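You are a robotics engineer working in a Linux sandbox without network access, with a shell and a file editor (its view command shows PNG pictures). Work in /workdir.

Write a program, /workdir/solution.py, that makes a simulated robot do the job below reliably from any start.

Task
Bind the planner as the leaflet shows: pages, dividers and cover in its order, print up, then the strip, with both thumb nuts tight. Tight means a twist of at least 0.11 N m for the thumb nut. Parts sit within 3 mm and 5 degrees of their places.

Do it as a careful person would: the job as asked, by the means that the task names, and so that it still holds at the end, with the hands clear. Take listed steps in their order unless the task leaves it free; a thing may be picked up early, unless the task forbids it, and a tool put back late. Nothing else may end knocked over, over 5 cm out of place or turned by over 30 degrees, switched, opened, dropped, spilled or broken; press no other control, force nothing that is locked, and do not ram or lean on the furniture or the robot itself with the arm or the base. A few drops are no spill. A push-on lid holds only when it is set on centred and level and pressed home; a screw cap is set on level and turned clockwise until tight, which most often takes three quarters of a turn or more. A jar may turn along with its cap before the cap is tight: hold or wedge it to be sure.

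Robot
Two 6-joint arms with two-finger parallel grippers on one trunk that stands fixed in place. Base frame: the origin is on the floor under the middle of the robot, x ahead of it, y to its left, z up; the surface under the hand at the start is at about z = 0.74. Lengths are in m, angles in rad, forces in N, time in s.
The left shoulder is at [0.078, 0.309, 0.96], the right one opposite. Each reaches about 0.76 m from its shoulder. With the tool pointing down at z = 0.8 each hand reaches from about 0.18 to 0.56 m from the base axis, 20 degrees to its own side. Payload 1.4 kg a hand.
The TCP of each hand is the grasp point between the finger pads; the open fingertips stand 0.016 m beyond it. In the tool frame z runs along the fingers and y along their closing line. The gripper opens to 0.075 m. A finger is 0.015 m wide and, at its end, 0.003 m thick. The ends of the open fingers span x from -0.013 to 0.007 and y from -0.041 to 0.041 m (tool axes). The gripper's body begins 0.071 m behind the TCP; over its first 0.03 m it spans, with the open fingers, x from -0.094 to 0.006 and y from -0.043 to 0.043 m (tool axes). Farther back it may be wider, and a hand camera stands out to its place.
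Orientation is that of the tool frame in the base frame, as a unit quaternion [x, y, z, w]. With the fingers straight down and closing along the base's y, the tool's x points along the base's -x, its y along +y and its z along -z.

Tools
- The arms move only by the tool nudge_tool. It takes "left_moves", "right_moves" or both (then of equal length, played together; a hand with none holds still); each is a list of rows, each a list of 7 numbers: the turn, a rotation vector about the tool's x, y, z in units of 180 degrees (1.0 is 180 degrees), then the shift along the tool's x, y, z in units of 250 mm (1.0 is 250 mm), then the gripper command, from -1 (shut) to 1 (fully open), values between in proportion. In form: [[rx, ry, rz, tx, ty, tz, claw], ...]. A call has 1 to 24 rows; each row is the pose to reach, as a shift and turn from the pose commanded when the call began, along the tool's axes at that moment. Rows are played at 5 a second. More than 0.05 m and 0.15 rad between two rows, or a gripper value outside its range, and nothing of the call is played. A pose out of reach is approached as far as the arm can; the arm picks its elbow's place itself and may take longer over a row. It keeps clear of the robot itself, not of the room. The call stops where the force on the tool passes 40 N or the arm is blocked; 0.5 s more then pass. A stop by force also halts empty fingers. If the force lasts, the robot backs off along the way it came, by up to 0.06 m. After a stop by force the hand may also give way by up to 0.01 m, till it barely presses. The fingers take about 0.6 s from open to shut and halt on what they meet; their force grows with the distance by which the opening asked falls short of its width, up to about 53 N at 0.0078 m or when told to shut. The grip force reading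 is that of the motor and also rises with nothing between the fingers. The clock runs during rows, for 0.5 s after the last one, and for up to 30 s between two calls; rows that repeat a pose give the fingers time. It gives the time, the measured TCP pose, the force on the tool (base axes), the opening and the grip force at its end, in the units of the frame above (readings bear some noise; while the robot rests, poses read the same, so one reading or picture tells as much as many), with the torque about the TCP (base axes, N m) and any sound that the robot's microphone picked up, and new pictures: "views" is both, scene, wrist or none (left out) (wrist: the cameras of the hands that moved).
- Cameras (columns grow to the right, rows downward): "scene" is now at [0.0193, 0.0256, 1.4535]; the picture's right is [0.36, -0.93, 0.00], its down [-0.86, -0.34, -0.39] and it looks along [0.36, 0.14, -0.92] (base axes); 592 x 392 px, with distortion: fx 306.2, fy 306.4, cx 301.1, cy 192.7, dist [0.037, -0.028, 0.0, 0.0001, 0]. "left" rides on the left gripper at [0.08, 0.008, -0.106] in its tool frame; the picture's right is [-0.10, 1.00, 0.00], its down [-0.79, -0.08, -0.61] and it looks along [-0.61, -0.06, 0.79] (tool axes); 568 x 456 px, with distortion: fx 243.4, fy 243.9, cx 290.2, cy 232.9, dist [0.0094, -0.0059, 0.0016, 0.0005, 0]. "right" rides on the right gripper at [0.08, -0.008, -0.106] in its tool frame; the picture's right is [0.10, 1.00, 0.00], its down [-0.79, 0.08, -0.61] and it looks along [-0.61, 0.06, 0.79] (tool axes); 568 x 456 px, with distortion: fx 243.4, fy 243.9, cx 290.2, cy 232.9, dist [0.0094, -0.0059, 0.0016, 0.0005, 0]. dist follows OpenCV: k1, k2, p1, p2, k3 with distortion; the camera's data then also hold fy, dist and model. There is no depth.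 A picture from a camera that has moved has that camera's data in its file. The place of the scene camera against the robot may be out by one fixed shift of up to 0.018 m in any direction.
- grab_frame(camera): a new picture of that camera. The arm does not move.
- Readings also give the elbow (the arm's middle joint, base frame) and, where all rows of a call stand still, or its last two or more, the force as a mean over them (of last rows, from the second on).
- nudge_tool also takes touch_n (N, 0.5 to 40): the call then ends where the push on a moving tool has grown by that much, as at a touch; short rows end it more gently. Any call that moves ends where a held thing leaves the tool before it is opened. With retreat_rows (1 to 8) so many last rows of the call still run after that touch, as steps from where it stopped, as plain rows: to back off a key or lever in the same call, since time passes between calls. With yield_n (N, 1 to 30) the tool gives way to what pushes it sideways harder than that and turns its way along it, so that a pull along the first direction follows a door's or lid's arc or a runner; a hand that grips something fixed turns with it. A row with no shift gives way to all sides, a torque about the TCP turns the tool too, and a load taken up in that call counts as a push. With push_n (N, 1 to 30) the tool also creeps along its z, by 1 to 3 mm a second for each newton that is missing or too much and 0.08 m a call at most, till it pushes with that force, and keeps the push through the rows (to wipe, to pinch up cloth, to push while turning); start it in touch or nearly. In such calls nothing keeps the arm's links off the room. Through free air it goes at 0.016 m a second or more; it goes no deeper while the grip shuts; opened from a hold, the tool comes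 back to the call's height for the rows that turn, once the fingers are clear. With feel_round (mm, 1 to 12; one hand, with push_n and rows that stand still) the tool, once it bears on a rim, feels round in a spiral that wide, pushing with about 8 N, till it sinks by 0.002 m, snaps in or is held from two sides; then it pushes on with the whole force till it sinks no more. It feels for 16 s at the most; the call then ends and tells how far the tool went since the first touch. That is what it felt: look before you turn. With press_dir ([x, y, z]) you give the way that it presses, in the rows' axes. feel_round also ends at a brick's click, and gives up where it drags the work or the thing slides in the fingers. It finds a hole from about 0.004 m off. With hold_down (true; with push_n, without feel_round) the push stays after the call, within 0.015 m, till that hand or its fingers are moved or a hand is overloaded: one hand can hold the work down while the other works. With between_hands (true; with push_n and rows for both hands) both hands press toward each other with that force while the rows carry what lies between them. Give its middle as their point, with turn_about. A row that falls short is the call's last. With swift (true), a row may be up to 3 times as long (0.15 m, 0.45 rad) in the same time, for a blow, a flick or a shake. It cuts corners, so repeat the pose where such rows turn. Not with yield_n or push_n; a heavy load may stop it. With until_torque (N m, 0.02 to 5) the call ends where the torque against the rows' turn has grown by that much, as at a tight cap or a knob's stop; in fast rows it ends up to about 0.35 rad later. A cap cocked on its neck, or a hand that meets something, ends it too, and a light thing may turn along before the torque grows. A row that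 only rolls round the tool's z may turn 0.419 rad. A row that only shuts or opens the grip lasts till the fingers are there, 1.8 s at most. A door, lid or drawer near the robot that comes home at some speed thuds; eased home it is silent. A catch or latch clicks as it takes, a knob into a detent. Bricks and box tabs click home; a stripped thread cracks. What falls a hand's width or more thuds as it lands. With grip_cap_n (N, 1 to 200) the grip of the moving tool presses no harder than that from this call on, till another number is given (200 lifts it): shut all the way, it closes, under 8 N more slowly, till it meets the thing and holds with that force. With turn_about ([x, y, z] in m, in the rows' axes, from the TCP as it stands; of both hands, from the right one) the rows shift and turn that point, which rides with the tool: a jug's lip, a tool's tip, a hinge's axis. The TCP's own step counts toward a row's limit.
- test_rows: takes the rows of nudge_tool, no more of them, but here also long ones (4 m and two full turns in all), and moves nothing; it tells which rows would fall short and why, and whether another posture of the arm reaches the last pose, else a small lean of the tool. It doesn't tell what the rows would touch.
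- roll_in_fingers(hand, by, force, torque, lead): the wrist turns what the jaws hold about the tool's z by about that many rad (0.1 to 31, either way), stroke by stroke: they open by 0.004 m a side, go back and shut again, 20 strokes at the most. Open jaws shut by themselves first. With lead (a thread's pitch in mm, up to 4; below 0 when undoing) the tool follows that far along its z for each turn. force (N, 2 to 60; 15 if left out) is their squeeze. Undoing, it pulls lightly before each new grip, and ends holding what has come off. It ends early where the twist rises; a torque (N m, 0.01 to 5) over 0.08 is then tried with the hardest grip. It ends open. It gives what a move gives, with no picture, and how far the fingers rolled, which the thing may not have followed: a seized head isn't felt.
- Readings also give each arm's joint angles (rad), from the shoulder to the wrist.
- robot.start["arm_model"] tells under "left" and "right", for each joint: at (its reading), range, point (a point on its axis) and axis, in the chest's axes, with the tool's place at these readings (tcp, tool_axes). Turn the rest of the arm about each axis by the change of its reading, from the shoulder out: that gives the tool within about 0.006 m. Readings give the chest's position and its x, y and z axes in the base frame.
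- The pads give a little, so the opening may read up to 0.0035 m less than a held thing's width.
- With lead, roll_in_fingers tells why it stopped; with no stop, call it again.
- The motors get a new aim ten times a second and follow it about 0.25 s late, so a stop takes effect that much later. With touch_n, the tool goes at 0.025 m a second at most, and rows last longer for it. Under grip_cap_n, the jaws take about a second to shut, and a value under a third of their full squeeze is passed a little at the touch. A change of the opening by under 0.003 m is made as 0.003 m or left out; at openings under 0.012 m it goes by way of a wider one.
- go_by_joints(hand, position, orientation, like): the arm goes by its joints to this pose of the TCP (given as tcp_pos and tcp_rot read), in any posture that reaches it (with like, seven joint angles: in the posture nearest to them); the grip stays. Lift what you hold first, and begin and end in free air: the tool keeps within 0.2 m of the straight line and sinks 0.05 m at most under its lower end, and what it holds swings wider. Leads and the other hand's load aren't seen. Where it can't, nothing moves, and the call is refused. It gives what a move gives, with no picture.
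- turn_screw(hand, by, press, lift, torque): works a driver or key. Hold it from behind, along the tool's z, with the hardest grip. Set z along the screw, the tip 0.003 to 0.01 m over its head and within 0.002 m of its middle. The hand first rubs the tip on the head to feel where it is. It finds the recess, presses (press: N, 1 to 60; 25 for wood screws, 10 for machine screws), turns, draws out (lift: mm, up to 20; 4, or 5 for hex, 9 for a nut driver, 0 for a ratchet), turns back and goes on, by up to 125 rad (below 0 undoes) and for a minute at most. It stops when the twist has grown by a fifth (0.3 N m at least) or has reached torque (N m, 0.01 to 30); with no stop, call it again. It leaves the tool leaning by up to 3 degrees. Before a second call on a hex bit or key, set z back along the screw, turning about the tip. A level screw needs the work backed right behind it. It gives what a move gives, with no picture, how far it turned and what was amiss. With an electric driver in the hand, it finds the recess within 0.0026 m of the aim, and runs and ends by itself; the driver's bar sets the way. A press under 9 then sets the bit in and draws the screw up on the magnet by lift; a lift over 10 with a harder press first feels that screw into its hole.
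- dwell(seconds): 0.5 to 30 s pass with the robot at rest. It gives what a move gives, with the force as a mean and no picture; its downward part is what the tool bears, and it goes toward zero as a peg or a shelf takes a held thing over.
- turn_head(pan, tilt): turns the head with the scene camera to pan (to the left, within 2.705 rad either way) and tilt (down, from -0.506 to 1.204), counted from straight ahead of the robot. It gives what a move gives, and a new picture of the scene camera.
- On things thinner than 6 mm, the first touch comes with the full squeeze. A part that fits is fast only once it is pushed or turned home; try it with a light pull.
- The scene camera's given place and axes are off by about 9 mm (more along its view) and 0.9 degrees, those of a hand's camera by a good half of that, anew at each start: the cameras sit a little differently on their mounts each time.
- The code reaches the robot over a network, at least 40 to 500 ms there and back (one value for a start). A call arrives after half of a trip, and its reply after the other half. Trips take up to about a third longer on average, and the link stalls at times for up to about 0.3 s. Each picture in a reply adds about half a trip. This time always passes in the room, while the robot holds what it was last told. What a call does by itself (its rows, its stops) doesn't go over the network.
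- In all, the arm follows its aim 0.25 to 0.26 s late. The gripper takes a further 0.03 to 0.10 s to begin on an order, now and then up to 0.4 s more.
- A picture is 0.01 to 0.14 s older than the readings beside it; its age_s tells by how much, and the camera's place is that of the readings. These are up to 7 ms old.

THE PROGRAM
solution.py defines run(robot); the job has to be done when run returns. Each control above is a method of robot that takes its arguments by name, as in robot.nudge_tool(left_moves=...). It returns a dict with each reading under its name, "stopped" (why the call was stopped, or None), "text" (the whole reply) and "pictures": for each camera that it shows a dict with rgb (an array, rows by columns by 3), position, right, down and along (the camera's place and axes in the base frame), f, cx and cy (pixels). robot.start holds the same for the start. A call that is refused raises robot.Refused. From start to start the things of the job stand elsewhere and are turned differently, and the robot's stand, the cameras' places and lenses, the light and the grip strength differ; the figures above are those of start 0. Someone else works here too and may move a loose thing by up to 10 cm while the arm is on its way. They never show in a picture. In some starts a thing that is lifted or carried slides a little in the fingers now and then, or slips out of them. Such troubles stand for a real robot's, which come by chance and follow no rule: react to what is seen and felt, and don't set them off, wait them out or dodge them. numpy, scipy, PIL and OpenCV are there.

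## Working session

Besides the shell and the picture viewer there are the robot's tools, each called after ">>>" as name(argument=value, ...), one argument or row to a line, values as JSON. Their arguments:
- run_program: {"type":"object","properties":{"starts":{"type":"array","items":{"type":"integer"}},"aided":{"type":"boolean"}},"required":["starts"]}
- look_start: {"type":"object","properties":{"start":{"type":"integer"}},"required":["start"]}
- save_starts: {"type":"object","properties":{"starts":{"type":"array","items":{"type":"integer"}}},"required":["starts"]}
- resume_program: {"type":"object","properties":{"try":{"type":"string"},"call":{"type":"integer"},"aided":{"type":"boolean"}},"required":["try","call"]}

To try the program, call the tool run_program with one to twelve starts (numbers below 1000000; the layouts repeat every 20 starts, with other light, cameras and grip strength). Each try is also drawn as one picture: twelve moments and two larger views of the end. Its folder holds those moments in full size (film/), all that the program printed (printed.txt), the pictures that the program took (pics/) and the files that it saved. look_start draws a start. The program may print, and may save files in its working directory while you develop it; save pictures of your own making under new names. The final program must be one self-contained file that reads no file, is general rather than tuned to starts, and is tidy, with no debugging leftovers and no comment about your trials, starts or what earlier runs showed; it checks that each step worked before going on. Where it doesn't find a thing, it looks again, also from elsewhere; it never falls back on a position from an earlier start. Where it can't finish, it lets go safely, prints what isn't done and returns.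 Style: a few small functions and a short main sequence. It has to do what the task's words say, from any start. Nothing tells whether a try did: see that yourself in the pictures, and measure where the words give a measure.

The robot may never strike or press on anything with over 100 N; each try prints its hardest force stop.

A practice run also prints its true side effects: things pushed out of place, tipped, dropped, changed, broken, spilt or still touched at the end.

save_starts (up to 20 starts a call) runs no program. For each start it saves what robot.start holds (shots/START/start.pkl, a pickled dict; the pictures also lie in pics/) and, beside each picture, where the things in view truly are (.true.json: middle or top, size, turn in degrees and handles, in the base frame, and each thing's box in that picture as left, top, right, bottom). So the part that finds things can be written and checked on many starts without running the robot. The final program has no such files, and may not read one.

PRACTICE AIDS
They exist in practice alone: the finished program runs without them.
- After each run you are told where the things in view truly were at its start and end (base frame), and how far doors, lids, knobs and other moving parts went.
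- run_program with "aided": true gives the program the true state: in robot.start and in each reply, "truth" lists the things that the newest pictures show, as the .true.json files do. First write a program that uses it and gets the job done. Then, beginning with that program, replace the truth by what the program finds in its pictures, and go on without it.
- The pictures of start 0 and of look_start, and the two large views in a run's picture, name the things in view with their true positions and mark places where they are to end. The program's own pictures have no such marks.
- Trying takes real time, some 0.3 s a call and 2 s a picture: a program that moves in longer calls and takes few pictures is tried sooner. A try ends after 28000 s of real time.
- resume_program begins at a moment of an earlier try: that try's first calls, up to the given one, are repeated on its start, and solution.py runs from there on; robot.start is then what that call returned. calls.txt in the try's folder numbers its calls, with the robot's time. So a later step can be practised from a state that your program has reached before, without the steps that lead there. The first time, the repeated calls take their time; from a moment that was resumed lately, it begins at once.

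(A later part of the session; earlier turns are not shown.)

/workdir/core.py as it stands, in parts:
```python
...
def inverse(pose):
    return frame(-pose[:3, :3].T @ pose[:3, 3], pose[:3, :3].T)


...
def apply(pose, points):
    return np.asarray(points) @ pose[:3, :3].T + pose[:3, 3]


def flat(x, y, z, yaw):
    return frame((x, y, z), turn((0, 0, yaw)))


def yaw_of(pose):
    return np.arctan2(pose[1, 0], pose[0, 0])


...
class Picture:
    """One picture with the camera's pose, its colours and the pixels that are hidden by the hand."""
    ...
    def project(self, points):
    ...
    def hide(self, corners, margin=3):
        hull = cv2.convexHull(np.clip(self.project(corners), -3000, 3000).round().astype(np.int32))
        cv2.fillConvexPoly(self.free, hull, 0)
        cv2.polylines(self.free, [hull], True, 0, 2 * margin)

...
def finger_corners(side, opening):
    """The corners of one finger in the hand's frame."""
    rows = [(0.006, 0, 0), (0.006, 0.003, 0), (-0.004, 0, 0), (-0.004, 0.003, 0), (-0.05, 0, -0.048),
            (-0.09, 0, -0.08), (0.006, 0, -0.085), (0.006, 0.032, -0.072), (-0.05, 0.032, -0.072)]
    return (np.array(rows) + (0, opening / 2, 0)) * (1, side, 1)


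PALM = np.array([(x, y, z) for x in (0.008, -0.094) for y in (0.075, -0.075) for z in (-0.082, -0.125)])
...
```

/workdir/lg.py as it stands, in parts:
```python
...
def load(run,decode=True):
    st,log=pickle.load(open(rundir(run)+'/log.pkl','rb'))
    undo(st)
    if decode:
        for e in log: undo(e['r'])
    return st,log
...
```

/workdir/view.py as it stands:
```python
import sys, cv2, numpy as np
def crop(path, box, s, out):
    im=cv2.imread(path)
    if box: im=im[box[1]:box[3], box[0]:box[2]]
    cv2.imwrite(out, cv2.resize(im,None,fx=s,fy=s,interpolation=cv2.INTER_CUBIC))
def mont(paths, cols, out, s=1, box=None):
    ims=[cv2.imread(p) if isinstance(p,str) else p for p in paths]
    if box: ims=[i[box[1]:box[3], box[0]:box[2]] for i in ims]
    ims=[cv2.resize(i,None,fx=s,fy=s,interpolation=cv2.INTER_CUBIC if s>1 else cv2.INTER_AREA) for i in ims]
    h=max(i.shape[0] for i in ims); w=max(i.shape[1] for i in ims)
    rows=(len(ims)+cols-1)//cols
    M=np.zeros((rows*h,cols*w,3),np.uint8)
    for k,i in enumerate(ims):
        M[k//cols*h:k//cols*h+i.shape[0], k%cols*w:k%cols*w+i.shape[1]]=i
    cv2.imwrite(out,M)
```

View /workdir/v/b.png

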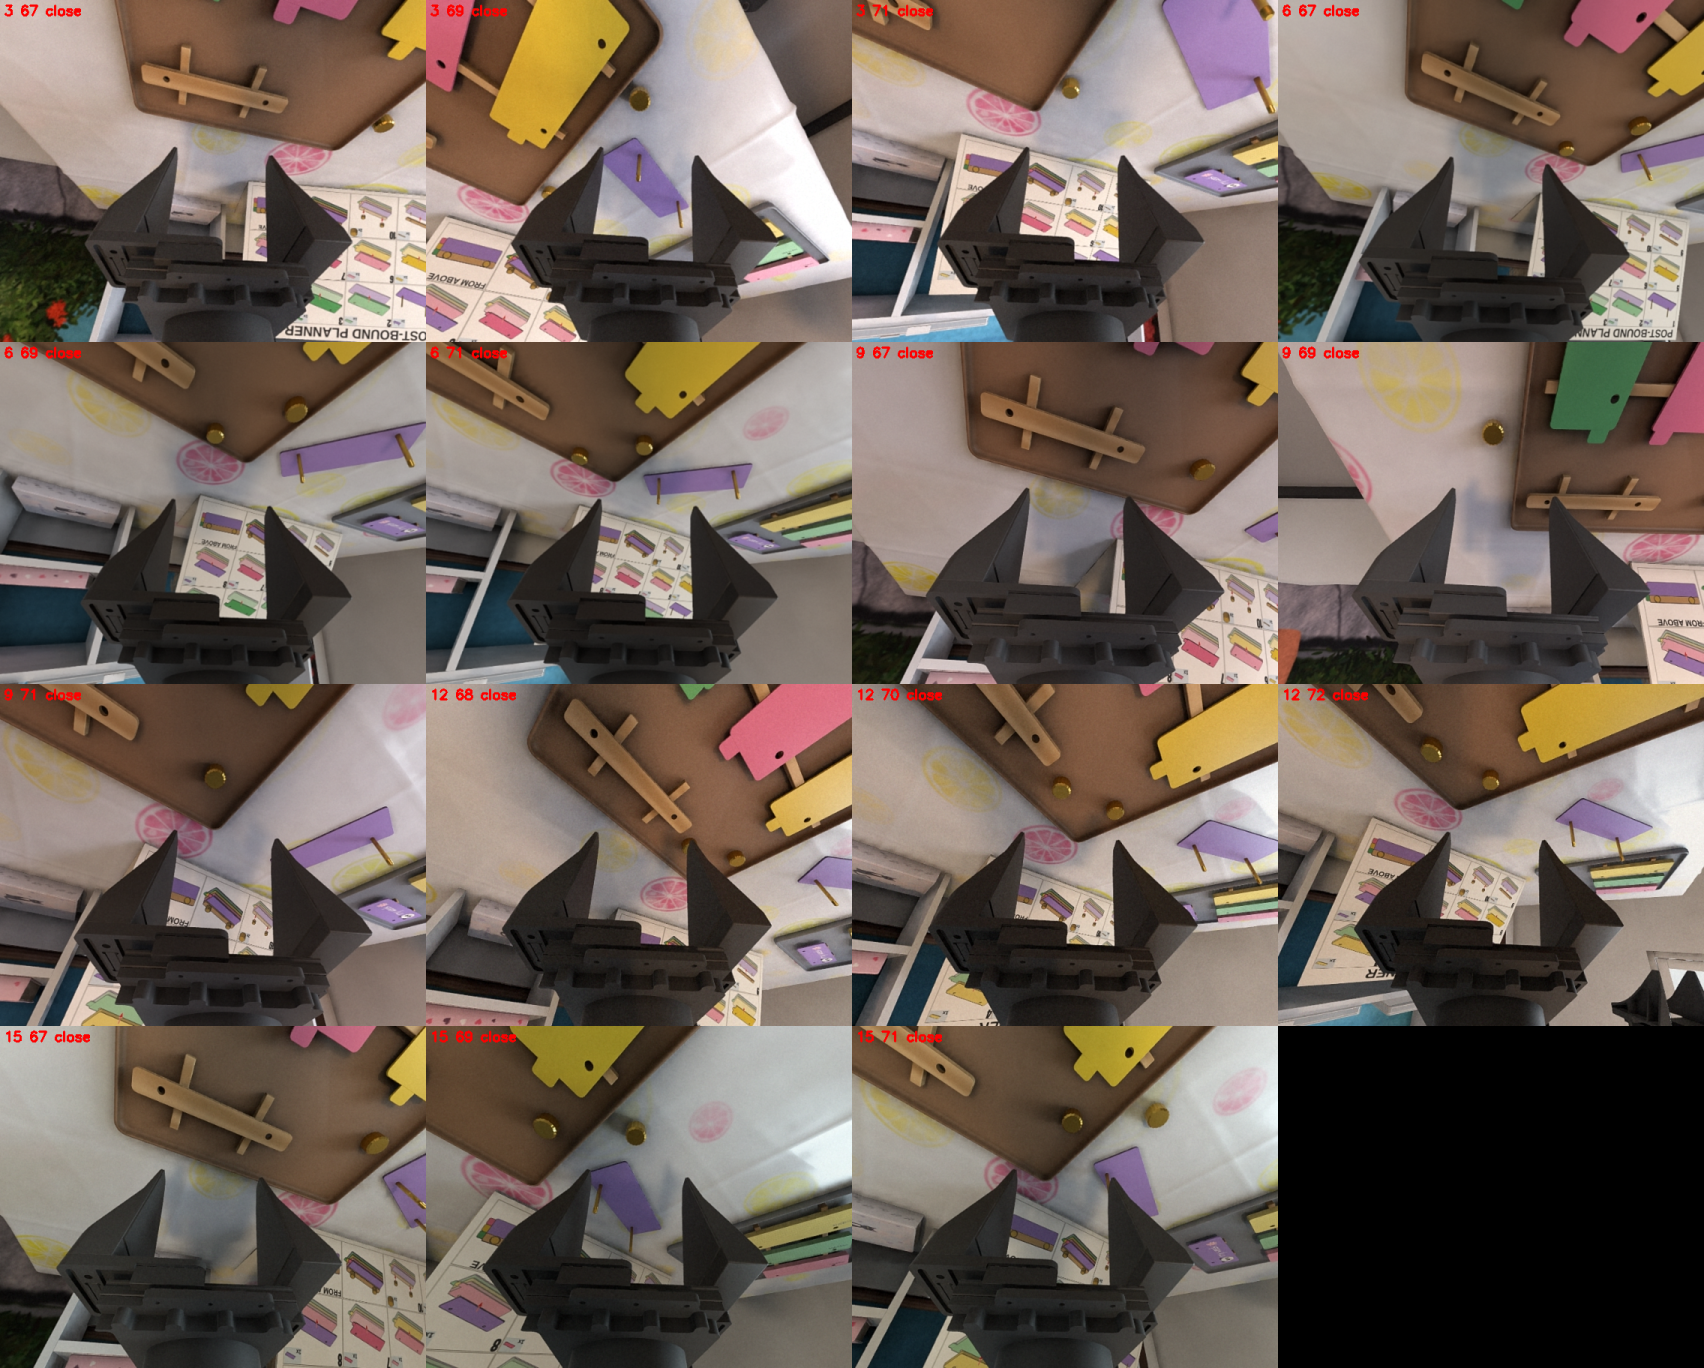

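```bash
cd /workdir && cat > ds.py <<'EOF'
from core import *; import lg, pickle
np.set_printoptions(precision=3, suppress=True, linewidth=180)
def dataset(run, tags=('survey','close')):
    st,log=lg.load(run)
    out=[]
    for i,e in enumerate(log):
        if e['call']=='note' and e['tag'] in tags:
            k=e['kw']; r=log[i+1]['r']
            shot=r['pictures'][k['side']]
            p=Picture(shot,k['hand']@k['eye'],k['white'])
            for c in (finger_corners(1,.075),finger_corners(-1,.075),PALM): p.hide(apply(k['hand'],c))
            p.tag=e['tag']; p.side=k['side']; p.what=k.get('what'); p.truth=r.get('truth') or []
            out.append(p)
    return st,out
EOF
cat > t10.py <<'EOF'
from ds import *
from view import mont
ims=[]
for s in (0,3,6,9,12,15):
    st,P=dataset(f'015_start{s}')
    for p in P:
        if p.tag!='close' or p.what['name']!='thumb nut': continue
        nuts=[t for t in p.truth if t['name']=='thumb nut']
        t=min(nuts,key=lambda t:np.linalg.norm(np.array(t['centre'])-p.what['centre']))
        u,v=p.project(np.array(t['centre'])).astype(int)
        sl=np.s_[max(0,v-35):v+35,max(0,u-35):u+35]
        g=lambda a,lo,hi:np.dstack([np.clip((a[sl]-lo)/(hi-lo)*255,0,255)]*3).astype(np.uint8)
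        T=p.tints
        ims+=[p.rgb[sl][...,::-1].astype(np.uint8),g(T[...,1],0.2,-1.3),g(T[...,0]-T[...,1],0,1.5)]
        k=np.unravel_index(cv2.blur(T[...,1],(13,13))[sl].argmin(),T[sl].shape[:2])
        print(s,t['centre'],cv2.blur(T,(13,13))[sl][k], np.percentile(T[sl][...,1],[50,80]))
mont(ims,9,'v/b.png',2.6)
print(t)
EOF
python3 t10.py && echo ok
```

```text
0 [0.454, -0.062, 0.751] [ 0.253 -0.974 -0.967] [-0.267 -0.244]
0 [0.383, 0.04, 0.747] [ 0.199 -0.863 -0.569] [-0.042  0.021]
3 [0.402, -0.018, 0.747] [ 0.198 -0.882 -1.036] [0.055 0.077]
3 [0.593, -0.019, 0.747] [ 0.22  -0.791 -0.599] [-0.015  0.06 ]
6 [0.582, -0.001, 0.751] [ 0.36  -1.072 -0.852] [-0.243 -0.09 ]
6 [0.511, 0.046, 0.751] [ 0.373 -1.101 -0.842] [-0.256 -0.233]
9 [0.42, -0.332, 0.747] [ 0.28  -0.959 -0.867] [-0.11  -0.057]
9 [0.491, -0.07, 0.751] [ 0.321 -0.938 -0.907] [-0.244 -0.225]
12 [0.443, 0.062, 0.751] [ 0.437 -1.166 -0.623] [-0.295 -0.273]
12 [0.416, 0.124, 0.751] [ 0.456 -1.22  -0.685] [-0.3  -0.26]
15 [0.418, 0.033, 0.747] [ 0.233 -0.981 -0.96 ] [-0.05   0.026]
15 [0.474, -0.028, 0.751] [ 0.309 -0.97  -0.786] [-0.255 -0.23 ]
{'name': 'thumb nut', 'centre': [0.474, -0.028, 0.751], 'size': [0.02, 0.02, 0.014], 'yaw': -111.0, 'tilt': 0, 'foot_top_z': [0.744, 0.757]}
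ok
```

View /workdir/v/b.png

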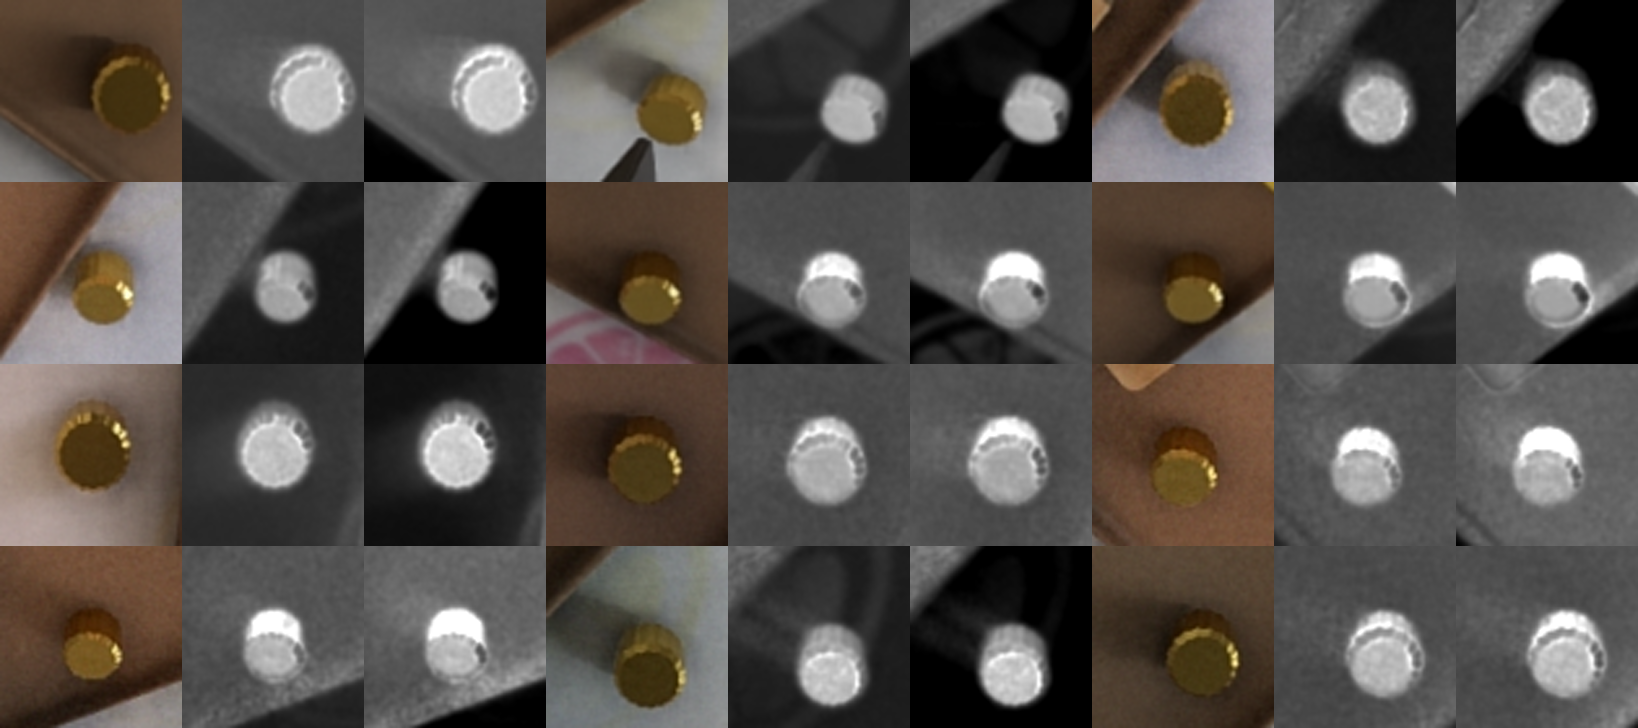

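```bash
cd /workdir && cat e3.py && cat runs/014_start4/printed.txt | head -50; python3 - <<'EOF'
import json,numpy as np
from core import *
np.set_printoptions(precision=3, suppress=True, linewidth=180)
for s in range(20):
    T=json.load(open(f'shots/{s}/pics/000_scene.true.json'))['things']; tr={t['name']:t for t in T}
    P=lambda n: flat(*tr[n]['centre'],np.radians(tr[n]['yaw']))
    if s==0:
        for t in T: print(t)
    o=[]
    for tray,names in (('grey page tray',['pink page block','green page block','yellow page block','planner front cover']),('brown divider tray',['yellow divider','pink divider','green divider','binding strip'])):
        for n in names:
            if n in tr and tray in tr:
                D=inverse(P(tray))@P(n); o.append('%4.0f %4.0f %4.0f t%d'%(D[0,3]*1e3,D[1,3]*1e3,np.degrees(yaw_of(D)),tr[n]['tilt']))
    print(s,'|'.join(o))
EOF
```

```text
def run(robot):
    arm = Arm(robot, 'left'); arm.rest()
    T = frame((.42, .22, .80)) @ pointing(-.2, .26)
    arm.move(raised(T, .05))
    q0 = arm.joints_for(T)
    for sign in (1, -1):
        h = sign * np.array([1, 1, -1, 1, 1, 1.])
        arm.sag[:] = 0
        arm.follow([q0 - h * k for k in (.06, .04, .025, .01, .005, 0)], learn=0)
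        q1 = arm.joints
        print('sign', sign, np.round((q0 + BANDS * h - q1) * h * 1000, 1))
        rows = []
        ks = (.5, 0, 0, 0, -.3, -.6, -.6, -.6, 0, .6, .6, 0, -.6, 0)
        for k in ks:
            arm.play([arm.chain.forward(q1 + BANDS * h * k)] * 3)
            rows.append((arm.joints - q1) * h * 1000)
        print('k', ' '.join('%4.1f' % k for k in ks))
        for j in range(6):
            print(j, ' '.join('%4.1f' % r[j] for r in rows))
    # repeated approach
    for name, offs, shares in (('fast', 1, (1, .5, 0)), ('mid', 1, (1, .75, .5, .25, 0)), ('slow', .6, np.linspace(1, 0, 8)), ('ease', 1, (1, .7, .45, .25, .1, 0)), ('long', 2.5, (1, .8, .6, .4, .25, .12, .05, 0))):
        A = raised(frame((.006 * offs, .006 * offs, 0)) @ T @ frame(axes=turn((.02 * offs, 0, .04 * offs))), .015 * offs)
        E = []
        for k in range(8):
            arm.move(A, hold=1)
            arm.follow([arm.joints_for(between(T, A, s)) for s in shares[1:]], learn=0.5 if k < 2 else 0)
            E.append(np.r_[(arm.hand - T)[:3, 3], wrap(yaw_of(arm.hand) - yaw_of(T))] * 1000)
        E = np.array(E)[2:]
        print(name, 'mean', E.mean(0).round(1), 'sd', E.std(0).round(2), np.round((arm.joints_for(T) - arm.joints_for(A)) * 1000))
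left yellow page block [0.82, 0.91, 0.48] white [212.6875 210.6416 212.5938]
cal 6 [  0.      -3.7029   0.2862 -52.8294  17.3764  14.2918] [-10.8983  -8.2603  -1.1124]
every row is in reach
left hand would fall short: row 1 (row 1: the arm would meet the robot's body; short by 0.037 m and 0.017 rad; no clear posture reaches the last pose from here; it does with the tool turned by [0.0, 0
0.75 0.26 ['0.124:ok', '0.114:X', '0.104:X', '0.094:X', '0.084:X', '0.074:X', '0.065:X', '0.055:X', '0.045:X']
every row is in reach
left hand would fall short: row 1 (row 1: the arm would meet the robot's body; short by 0.064 m and 0.035 rad; no clear posture reaches the last pose from here; it does with the tool turned by [-0.506
0.8 0.26 ['0.124:ok', '0.114:ok', '0.104:ok', '0.094:ok', '0.084:ok', '0.074:ok', '0.065:X', '0.055:X', '0.045:X']
every row is in reach
every row is in reach
0.75 0 ['0.153:ok', '0.143:ok', '0.133:ok', '0.123:ok', '0.113:ok', '0.103:ok', '0.093:ok', '0.083:ok', '0.073:ok']
right green divider [0.91, 0.45, 0.26] white [215.     202.1064 190.3037]
cal 8 [  0.       6.0187   3.3364  18.0628 -37.2257  11.2655] [ 9.0763 -2.3625 -1.1078]
calls 86 cpu 38
{'name': 'planner back cover', 'centre': [0.412, 0.116, 0.764], 'size': [0.15, 0.056, 0.048], 'yaw': 141.0, 'tilt': 0, 'foot_top_z': [0.74, 0.787], 'box': [296, 136, 355, 176]}
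{'name': 'green page block', 'centre': [0.288, 0.427, 0.756], 'size': [0.15, 0.056, 0.008], 'yaw': 11.0, 'tilt': 0, 'foot_top_z': [0.752, 0.76], 'box': [175, 126, 215, 180]}
{'name': 'green divider', 'centre': [0.276, -0.219, 0.753], 'size': [0.162, 0.056, 0.002], 'yaw': -1.0, 'tilt': 0, 'foot_top_z': [0.752, 0.754], 'box': [425, 215, 465, 290]}
{'name': 'yellow page block', 'centre': [0.304, 0.341, 0.756], 'size': [0.15, 0.056, 0.008], 'yaw': 11.0, 'tilt': 0, 'foot_top_z': [0.752, 0.76], 'box': [209, 131, 248, 187]}
{'name': 'yellow divider', 'centre': [0.279, -0.043, 0.753], 'size': [0.162, 0.056, 0.002], 'yaw': -1.0, 'tilt': 0, 'foot_top_z': [0.752, 0.754], 'box': [348, 191, 390, 257]}
{'name': 'pink page block', 'centre': [0.272, 0.514, 0.756], 'size': [0.15, 0.056, 0.008], 'yaw': 11.0, 'tilt': 0, 'foot_top_z': [0.752, 0.76], 'box': [141, 120, 184, 175]}
{'name': 'pink divider', 'centre': [0.277, -0.131, 0.753], 'size': [0.162, 0.056, 0.002], 'yaw': -1.0, 'tilt': 0, 'foot_top_z': [0.752, 0.754], 'box': [386, 205, 427, 273]}
{'name': 'planner front cover', 'centre': [0.435, 0.455, 0.753], 'size': [0.15, 0.056, 0.002], 'yaw': -79.0, 'tilt': 0, 'foot_top_z': [0.752, 0.754], 'box': [184, 93, 243, 118]}
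{'name': 'binding strip', 'centre': [0.424, -0.183, 0.754], 'size': [0.15, 0.018, 0.005], 'yaw': -91.0, 'tilt': 0, 'foot_top_z': [0.752, 0.757], 'box': [413, 174, 477, 203]}
{'name': 'thumb nut', 'centre': [0.454, -0.062, 0.751], 'size': [0.02, 0.02, 0.014], 'yaw': 86.0, 'tilt': 0, 'foot_top_z': [0.744, 0.757], 'box': [393, 158, 403, 167]}
{'name': 'thumb nut', 'centre': [0.308, 0.03, 0.747], 'size': [0.02, 0.02, 0.014], 'yaw': -9.0, 'tilt': 0, 'foot_top_z': [0.74, 0.753], 'box': [341, 196, 350, 205]}
{'name': 'brown divider tray', 'centre': [0.33, -0.132, 0.746], 'size': [0.28, 0.3, 0.012], 'yaw': -91.0, 'tilt': 0, 'foot_top_z': [0.74, 0.752], 'box': [336, 146, 486, 297]}
{'name': 'grey page tray', 'centre': [0.342, 0.438, 0.746], 'size': [0.28, 0.3, 0.012], 'yaw': -79.0, 'tilt': 0, 'foot_top_z': [0.74, 0.752], 'box': [135, 84, 267, 197]}
0  -88  -54   90 t0|   0  -55   90 t0|  88  -56   90 t0|   1   95   -0 t0| -88  -53   90 t0|  -0  -53   90 t0|  88  -52   90 t0|  49   95    0 t0
1  -88  -55   90 t0|   0  -55   90 t0|  88  -55   90 t0|   1   95   -0 t0| -88  -52   90 t0|   0  -52   90 t0|  88  -52   90 t0|  50   95    0 t0
2  -88  -55   90 t0|  -0  -55   90 t0|  88  -56   90 t0|   1   95   -0 t0| -88  -52   90 t0|   0  -52   90 t0|  88  -52   90 t0|  50   95    0 t0
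3  -88  -55   90 t0|   0  -55   90 t0|  88  -56   90 t0|  -0   94    0 t0| -88  -52   90 t0|   0  -52   90 t0|  88  -52   90 t0|  50   95    0 t0
4  -87  -55   90 t0|   1  -55   90 t0|  89  -55   90 t0|   1   95    0 t0
5  -88  -54   90 t0|   1  -54   90 t0|  88  -55   90 t0|   0   96   -0 t0| -87  -52   90 t0|   1  -52   90 t0|  88  -51   90 t0|  50   96    0 t0
6  -89  -54   90 t0|  -1  -55   90 t0|  88  -56   90 t0|   1   95   -0 t0| -88  -52   90 t0|   0  -52   90 t0|  88  -52   90 t0|  50   95    0 t0
7  -88  -53   90 t0|   0  -52   90 t0|  88  -52   90 t0|  49   95   -0 t0
8  -88  -55   90 t0|   0  -55   90 t0|  88  -56   90 t0|   0   95    0 t0| -88  -53   90 t0|  -0  -53   90 t0|  88  -52   90 t0|  49   95    0 t0
9  -88  -55   90 t0|   0  -55   90 t0|  88  -55   90 t0|  -1   95    0 t0| -88  -53   90 t0|  -0  -52   90 t0|  88  -51   90 t0|  49   96    0 t0
10  -87  -55   90 t0|   1  -55   90 t0|  89  -54   90 t0|  -0   95   -0 t0| -88  -52   90 t0|  -0  -53   90 t0|  87  -52   90 t0|  50   95   -0 t0
11  -87  -56   90 t0|  -0  -55   90 t0|  88  -54   90 t0|  -1   94    0 t0| -88  -52   90 t0|   0  -52   90 t0|  88  -52   90 t0|  50   95    0 t0
12  -89  -55   90 t0|  -0  -55   90 t0|  87  -56   90 t0|   1   94    0 t0| -89  -52   90 t0|  -0  -52   90 t0|  87  -53   90 t0|  50   95    0 t0
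13  -88  -55   90 t0|   0  -55   90 t0|  88  -55   90 t0|   0   95    0 t0| -88  -52   90 t0|  -0  -52   90 t0|  88  -52   90 t0|  50   95    0 t0
14  -87  -55   90 t0|   1  -55   90 t0|  89  -55   90 t0|  -0   95   -0 t0| -88  -53   90 t0|   0  -52   90 t0|  88  -52   90 t0|  50   95    0 t0
15  -88  -55   90 t0|  -0  -55   90 t0|  88  -55   90 t0|  -1   94    0 t0| -88  -52   90 t0|   0  -52   90 t0|  88  -53   90 t0|  51   95    0 t0
16  -89  -55   90 t0|  -1  -55   90 t0|  87  -56   90 t0|   1   94   -0 t0| -88  -52   90 t0|   0  -52   90 t0|  88  -52   90 t0|  50   95    0 t0
17  -89  -55   90 t0|  -1  -55   90 t0|  87  -55   90 t0|  -0   95    0 t0| -89  -52   90 t0|  -0  -52   90 t0|  88  -52   90 t0|  49   96    0 t0
18  -88  -54   90 t0|   0  -54   90 t0|  88  -54   90 t0|  -0   96   -0 t0| -88  -52   90 t0|   0  -52   90 t0|  88  -52   90 t0|  50   95    0 t0
19  -88  -56   90 t0|   0  -55   90 t0|  89  -55   90 t0|   0   95   -0 t0| -88  -53   90 t0|  -0  -53   90 t0|  88  -52   90 t0|  49   95    0 t0
```

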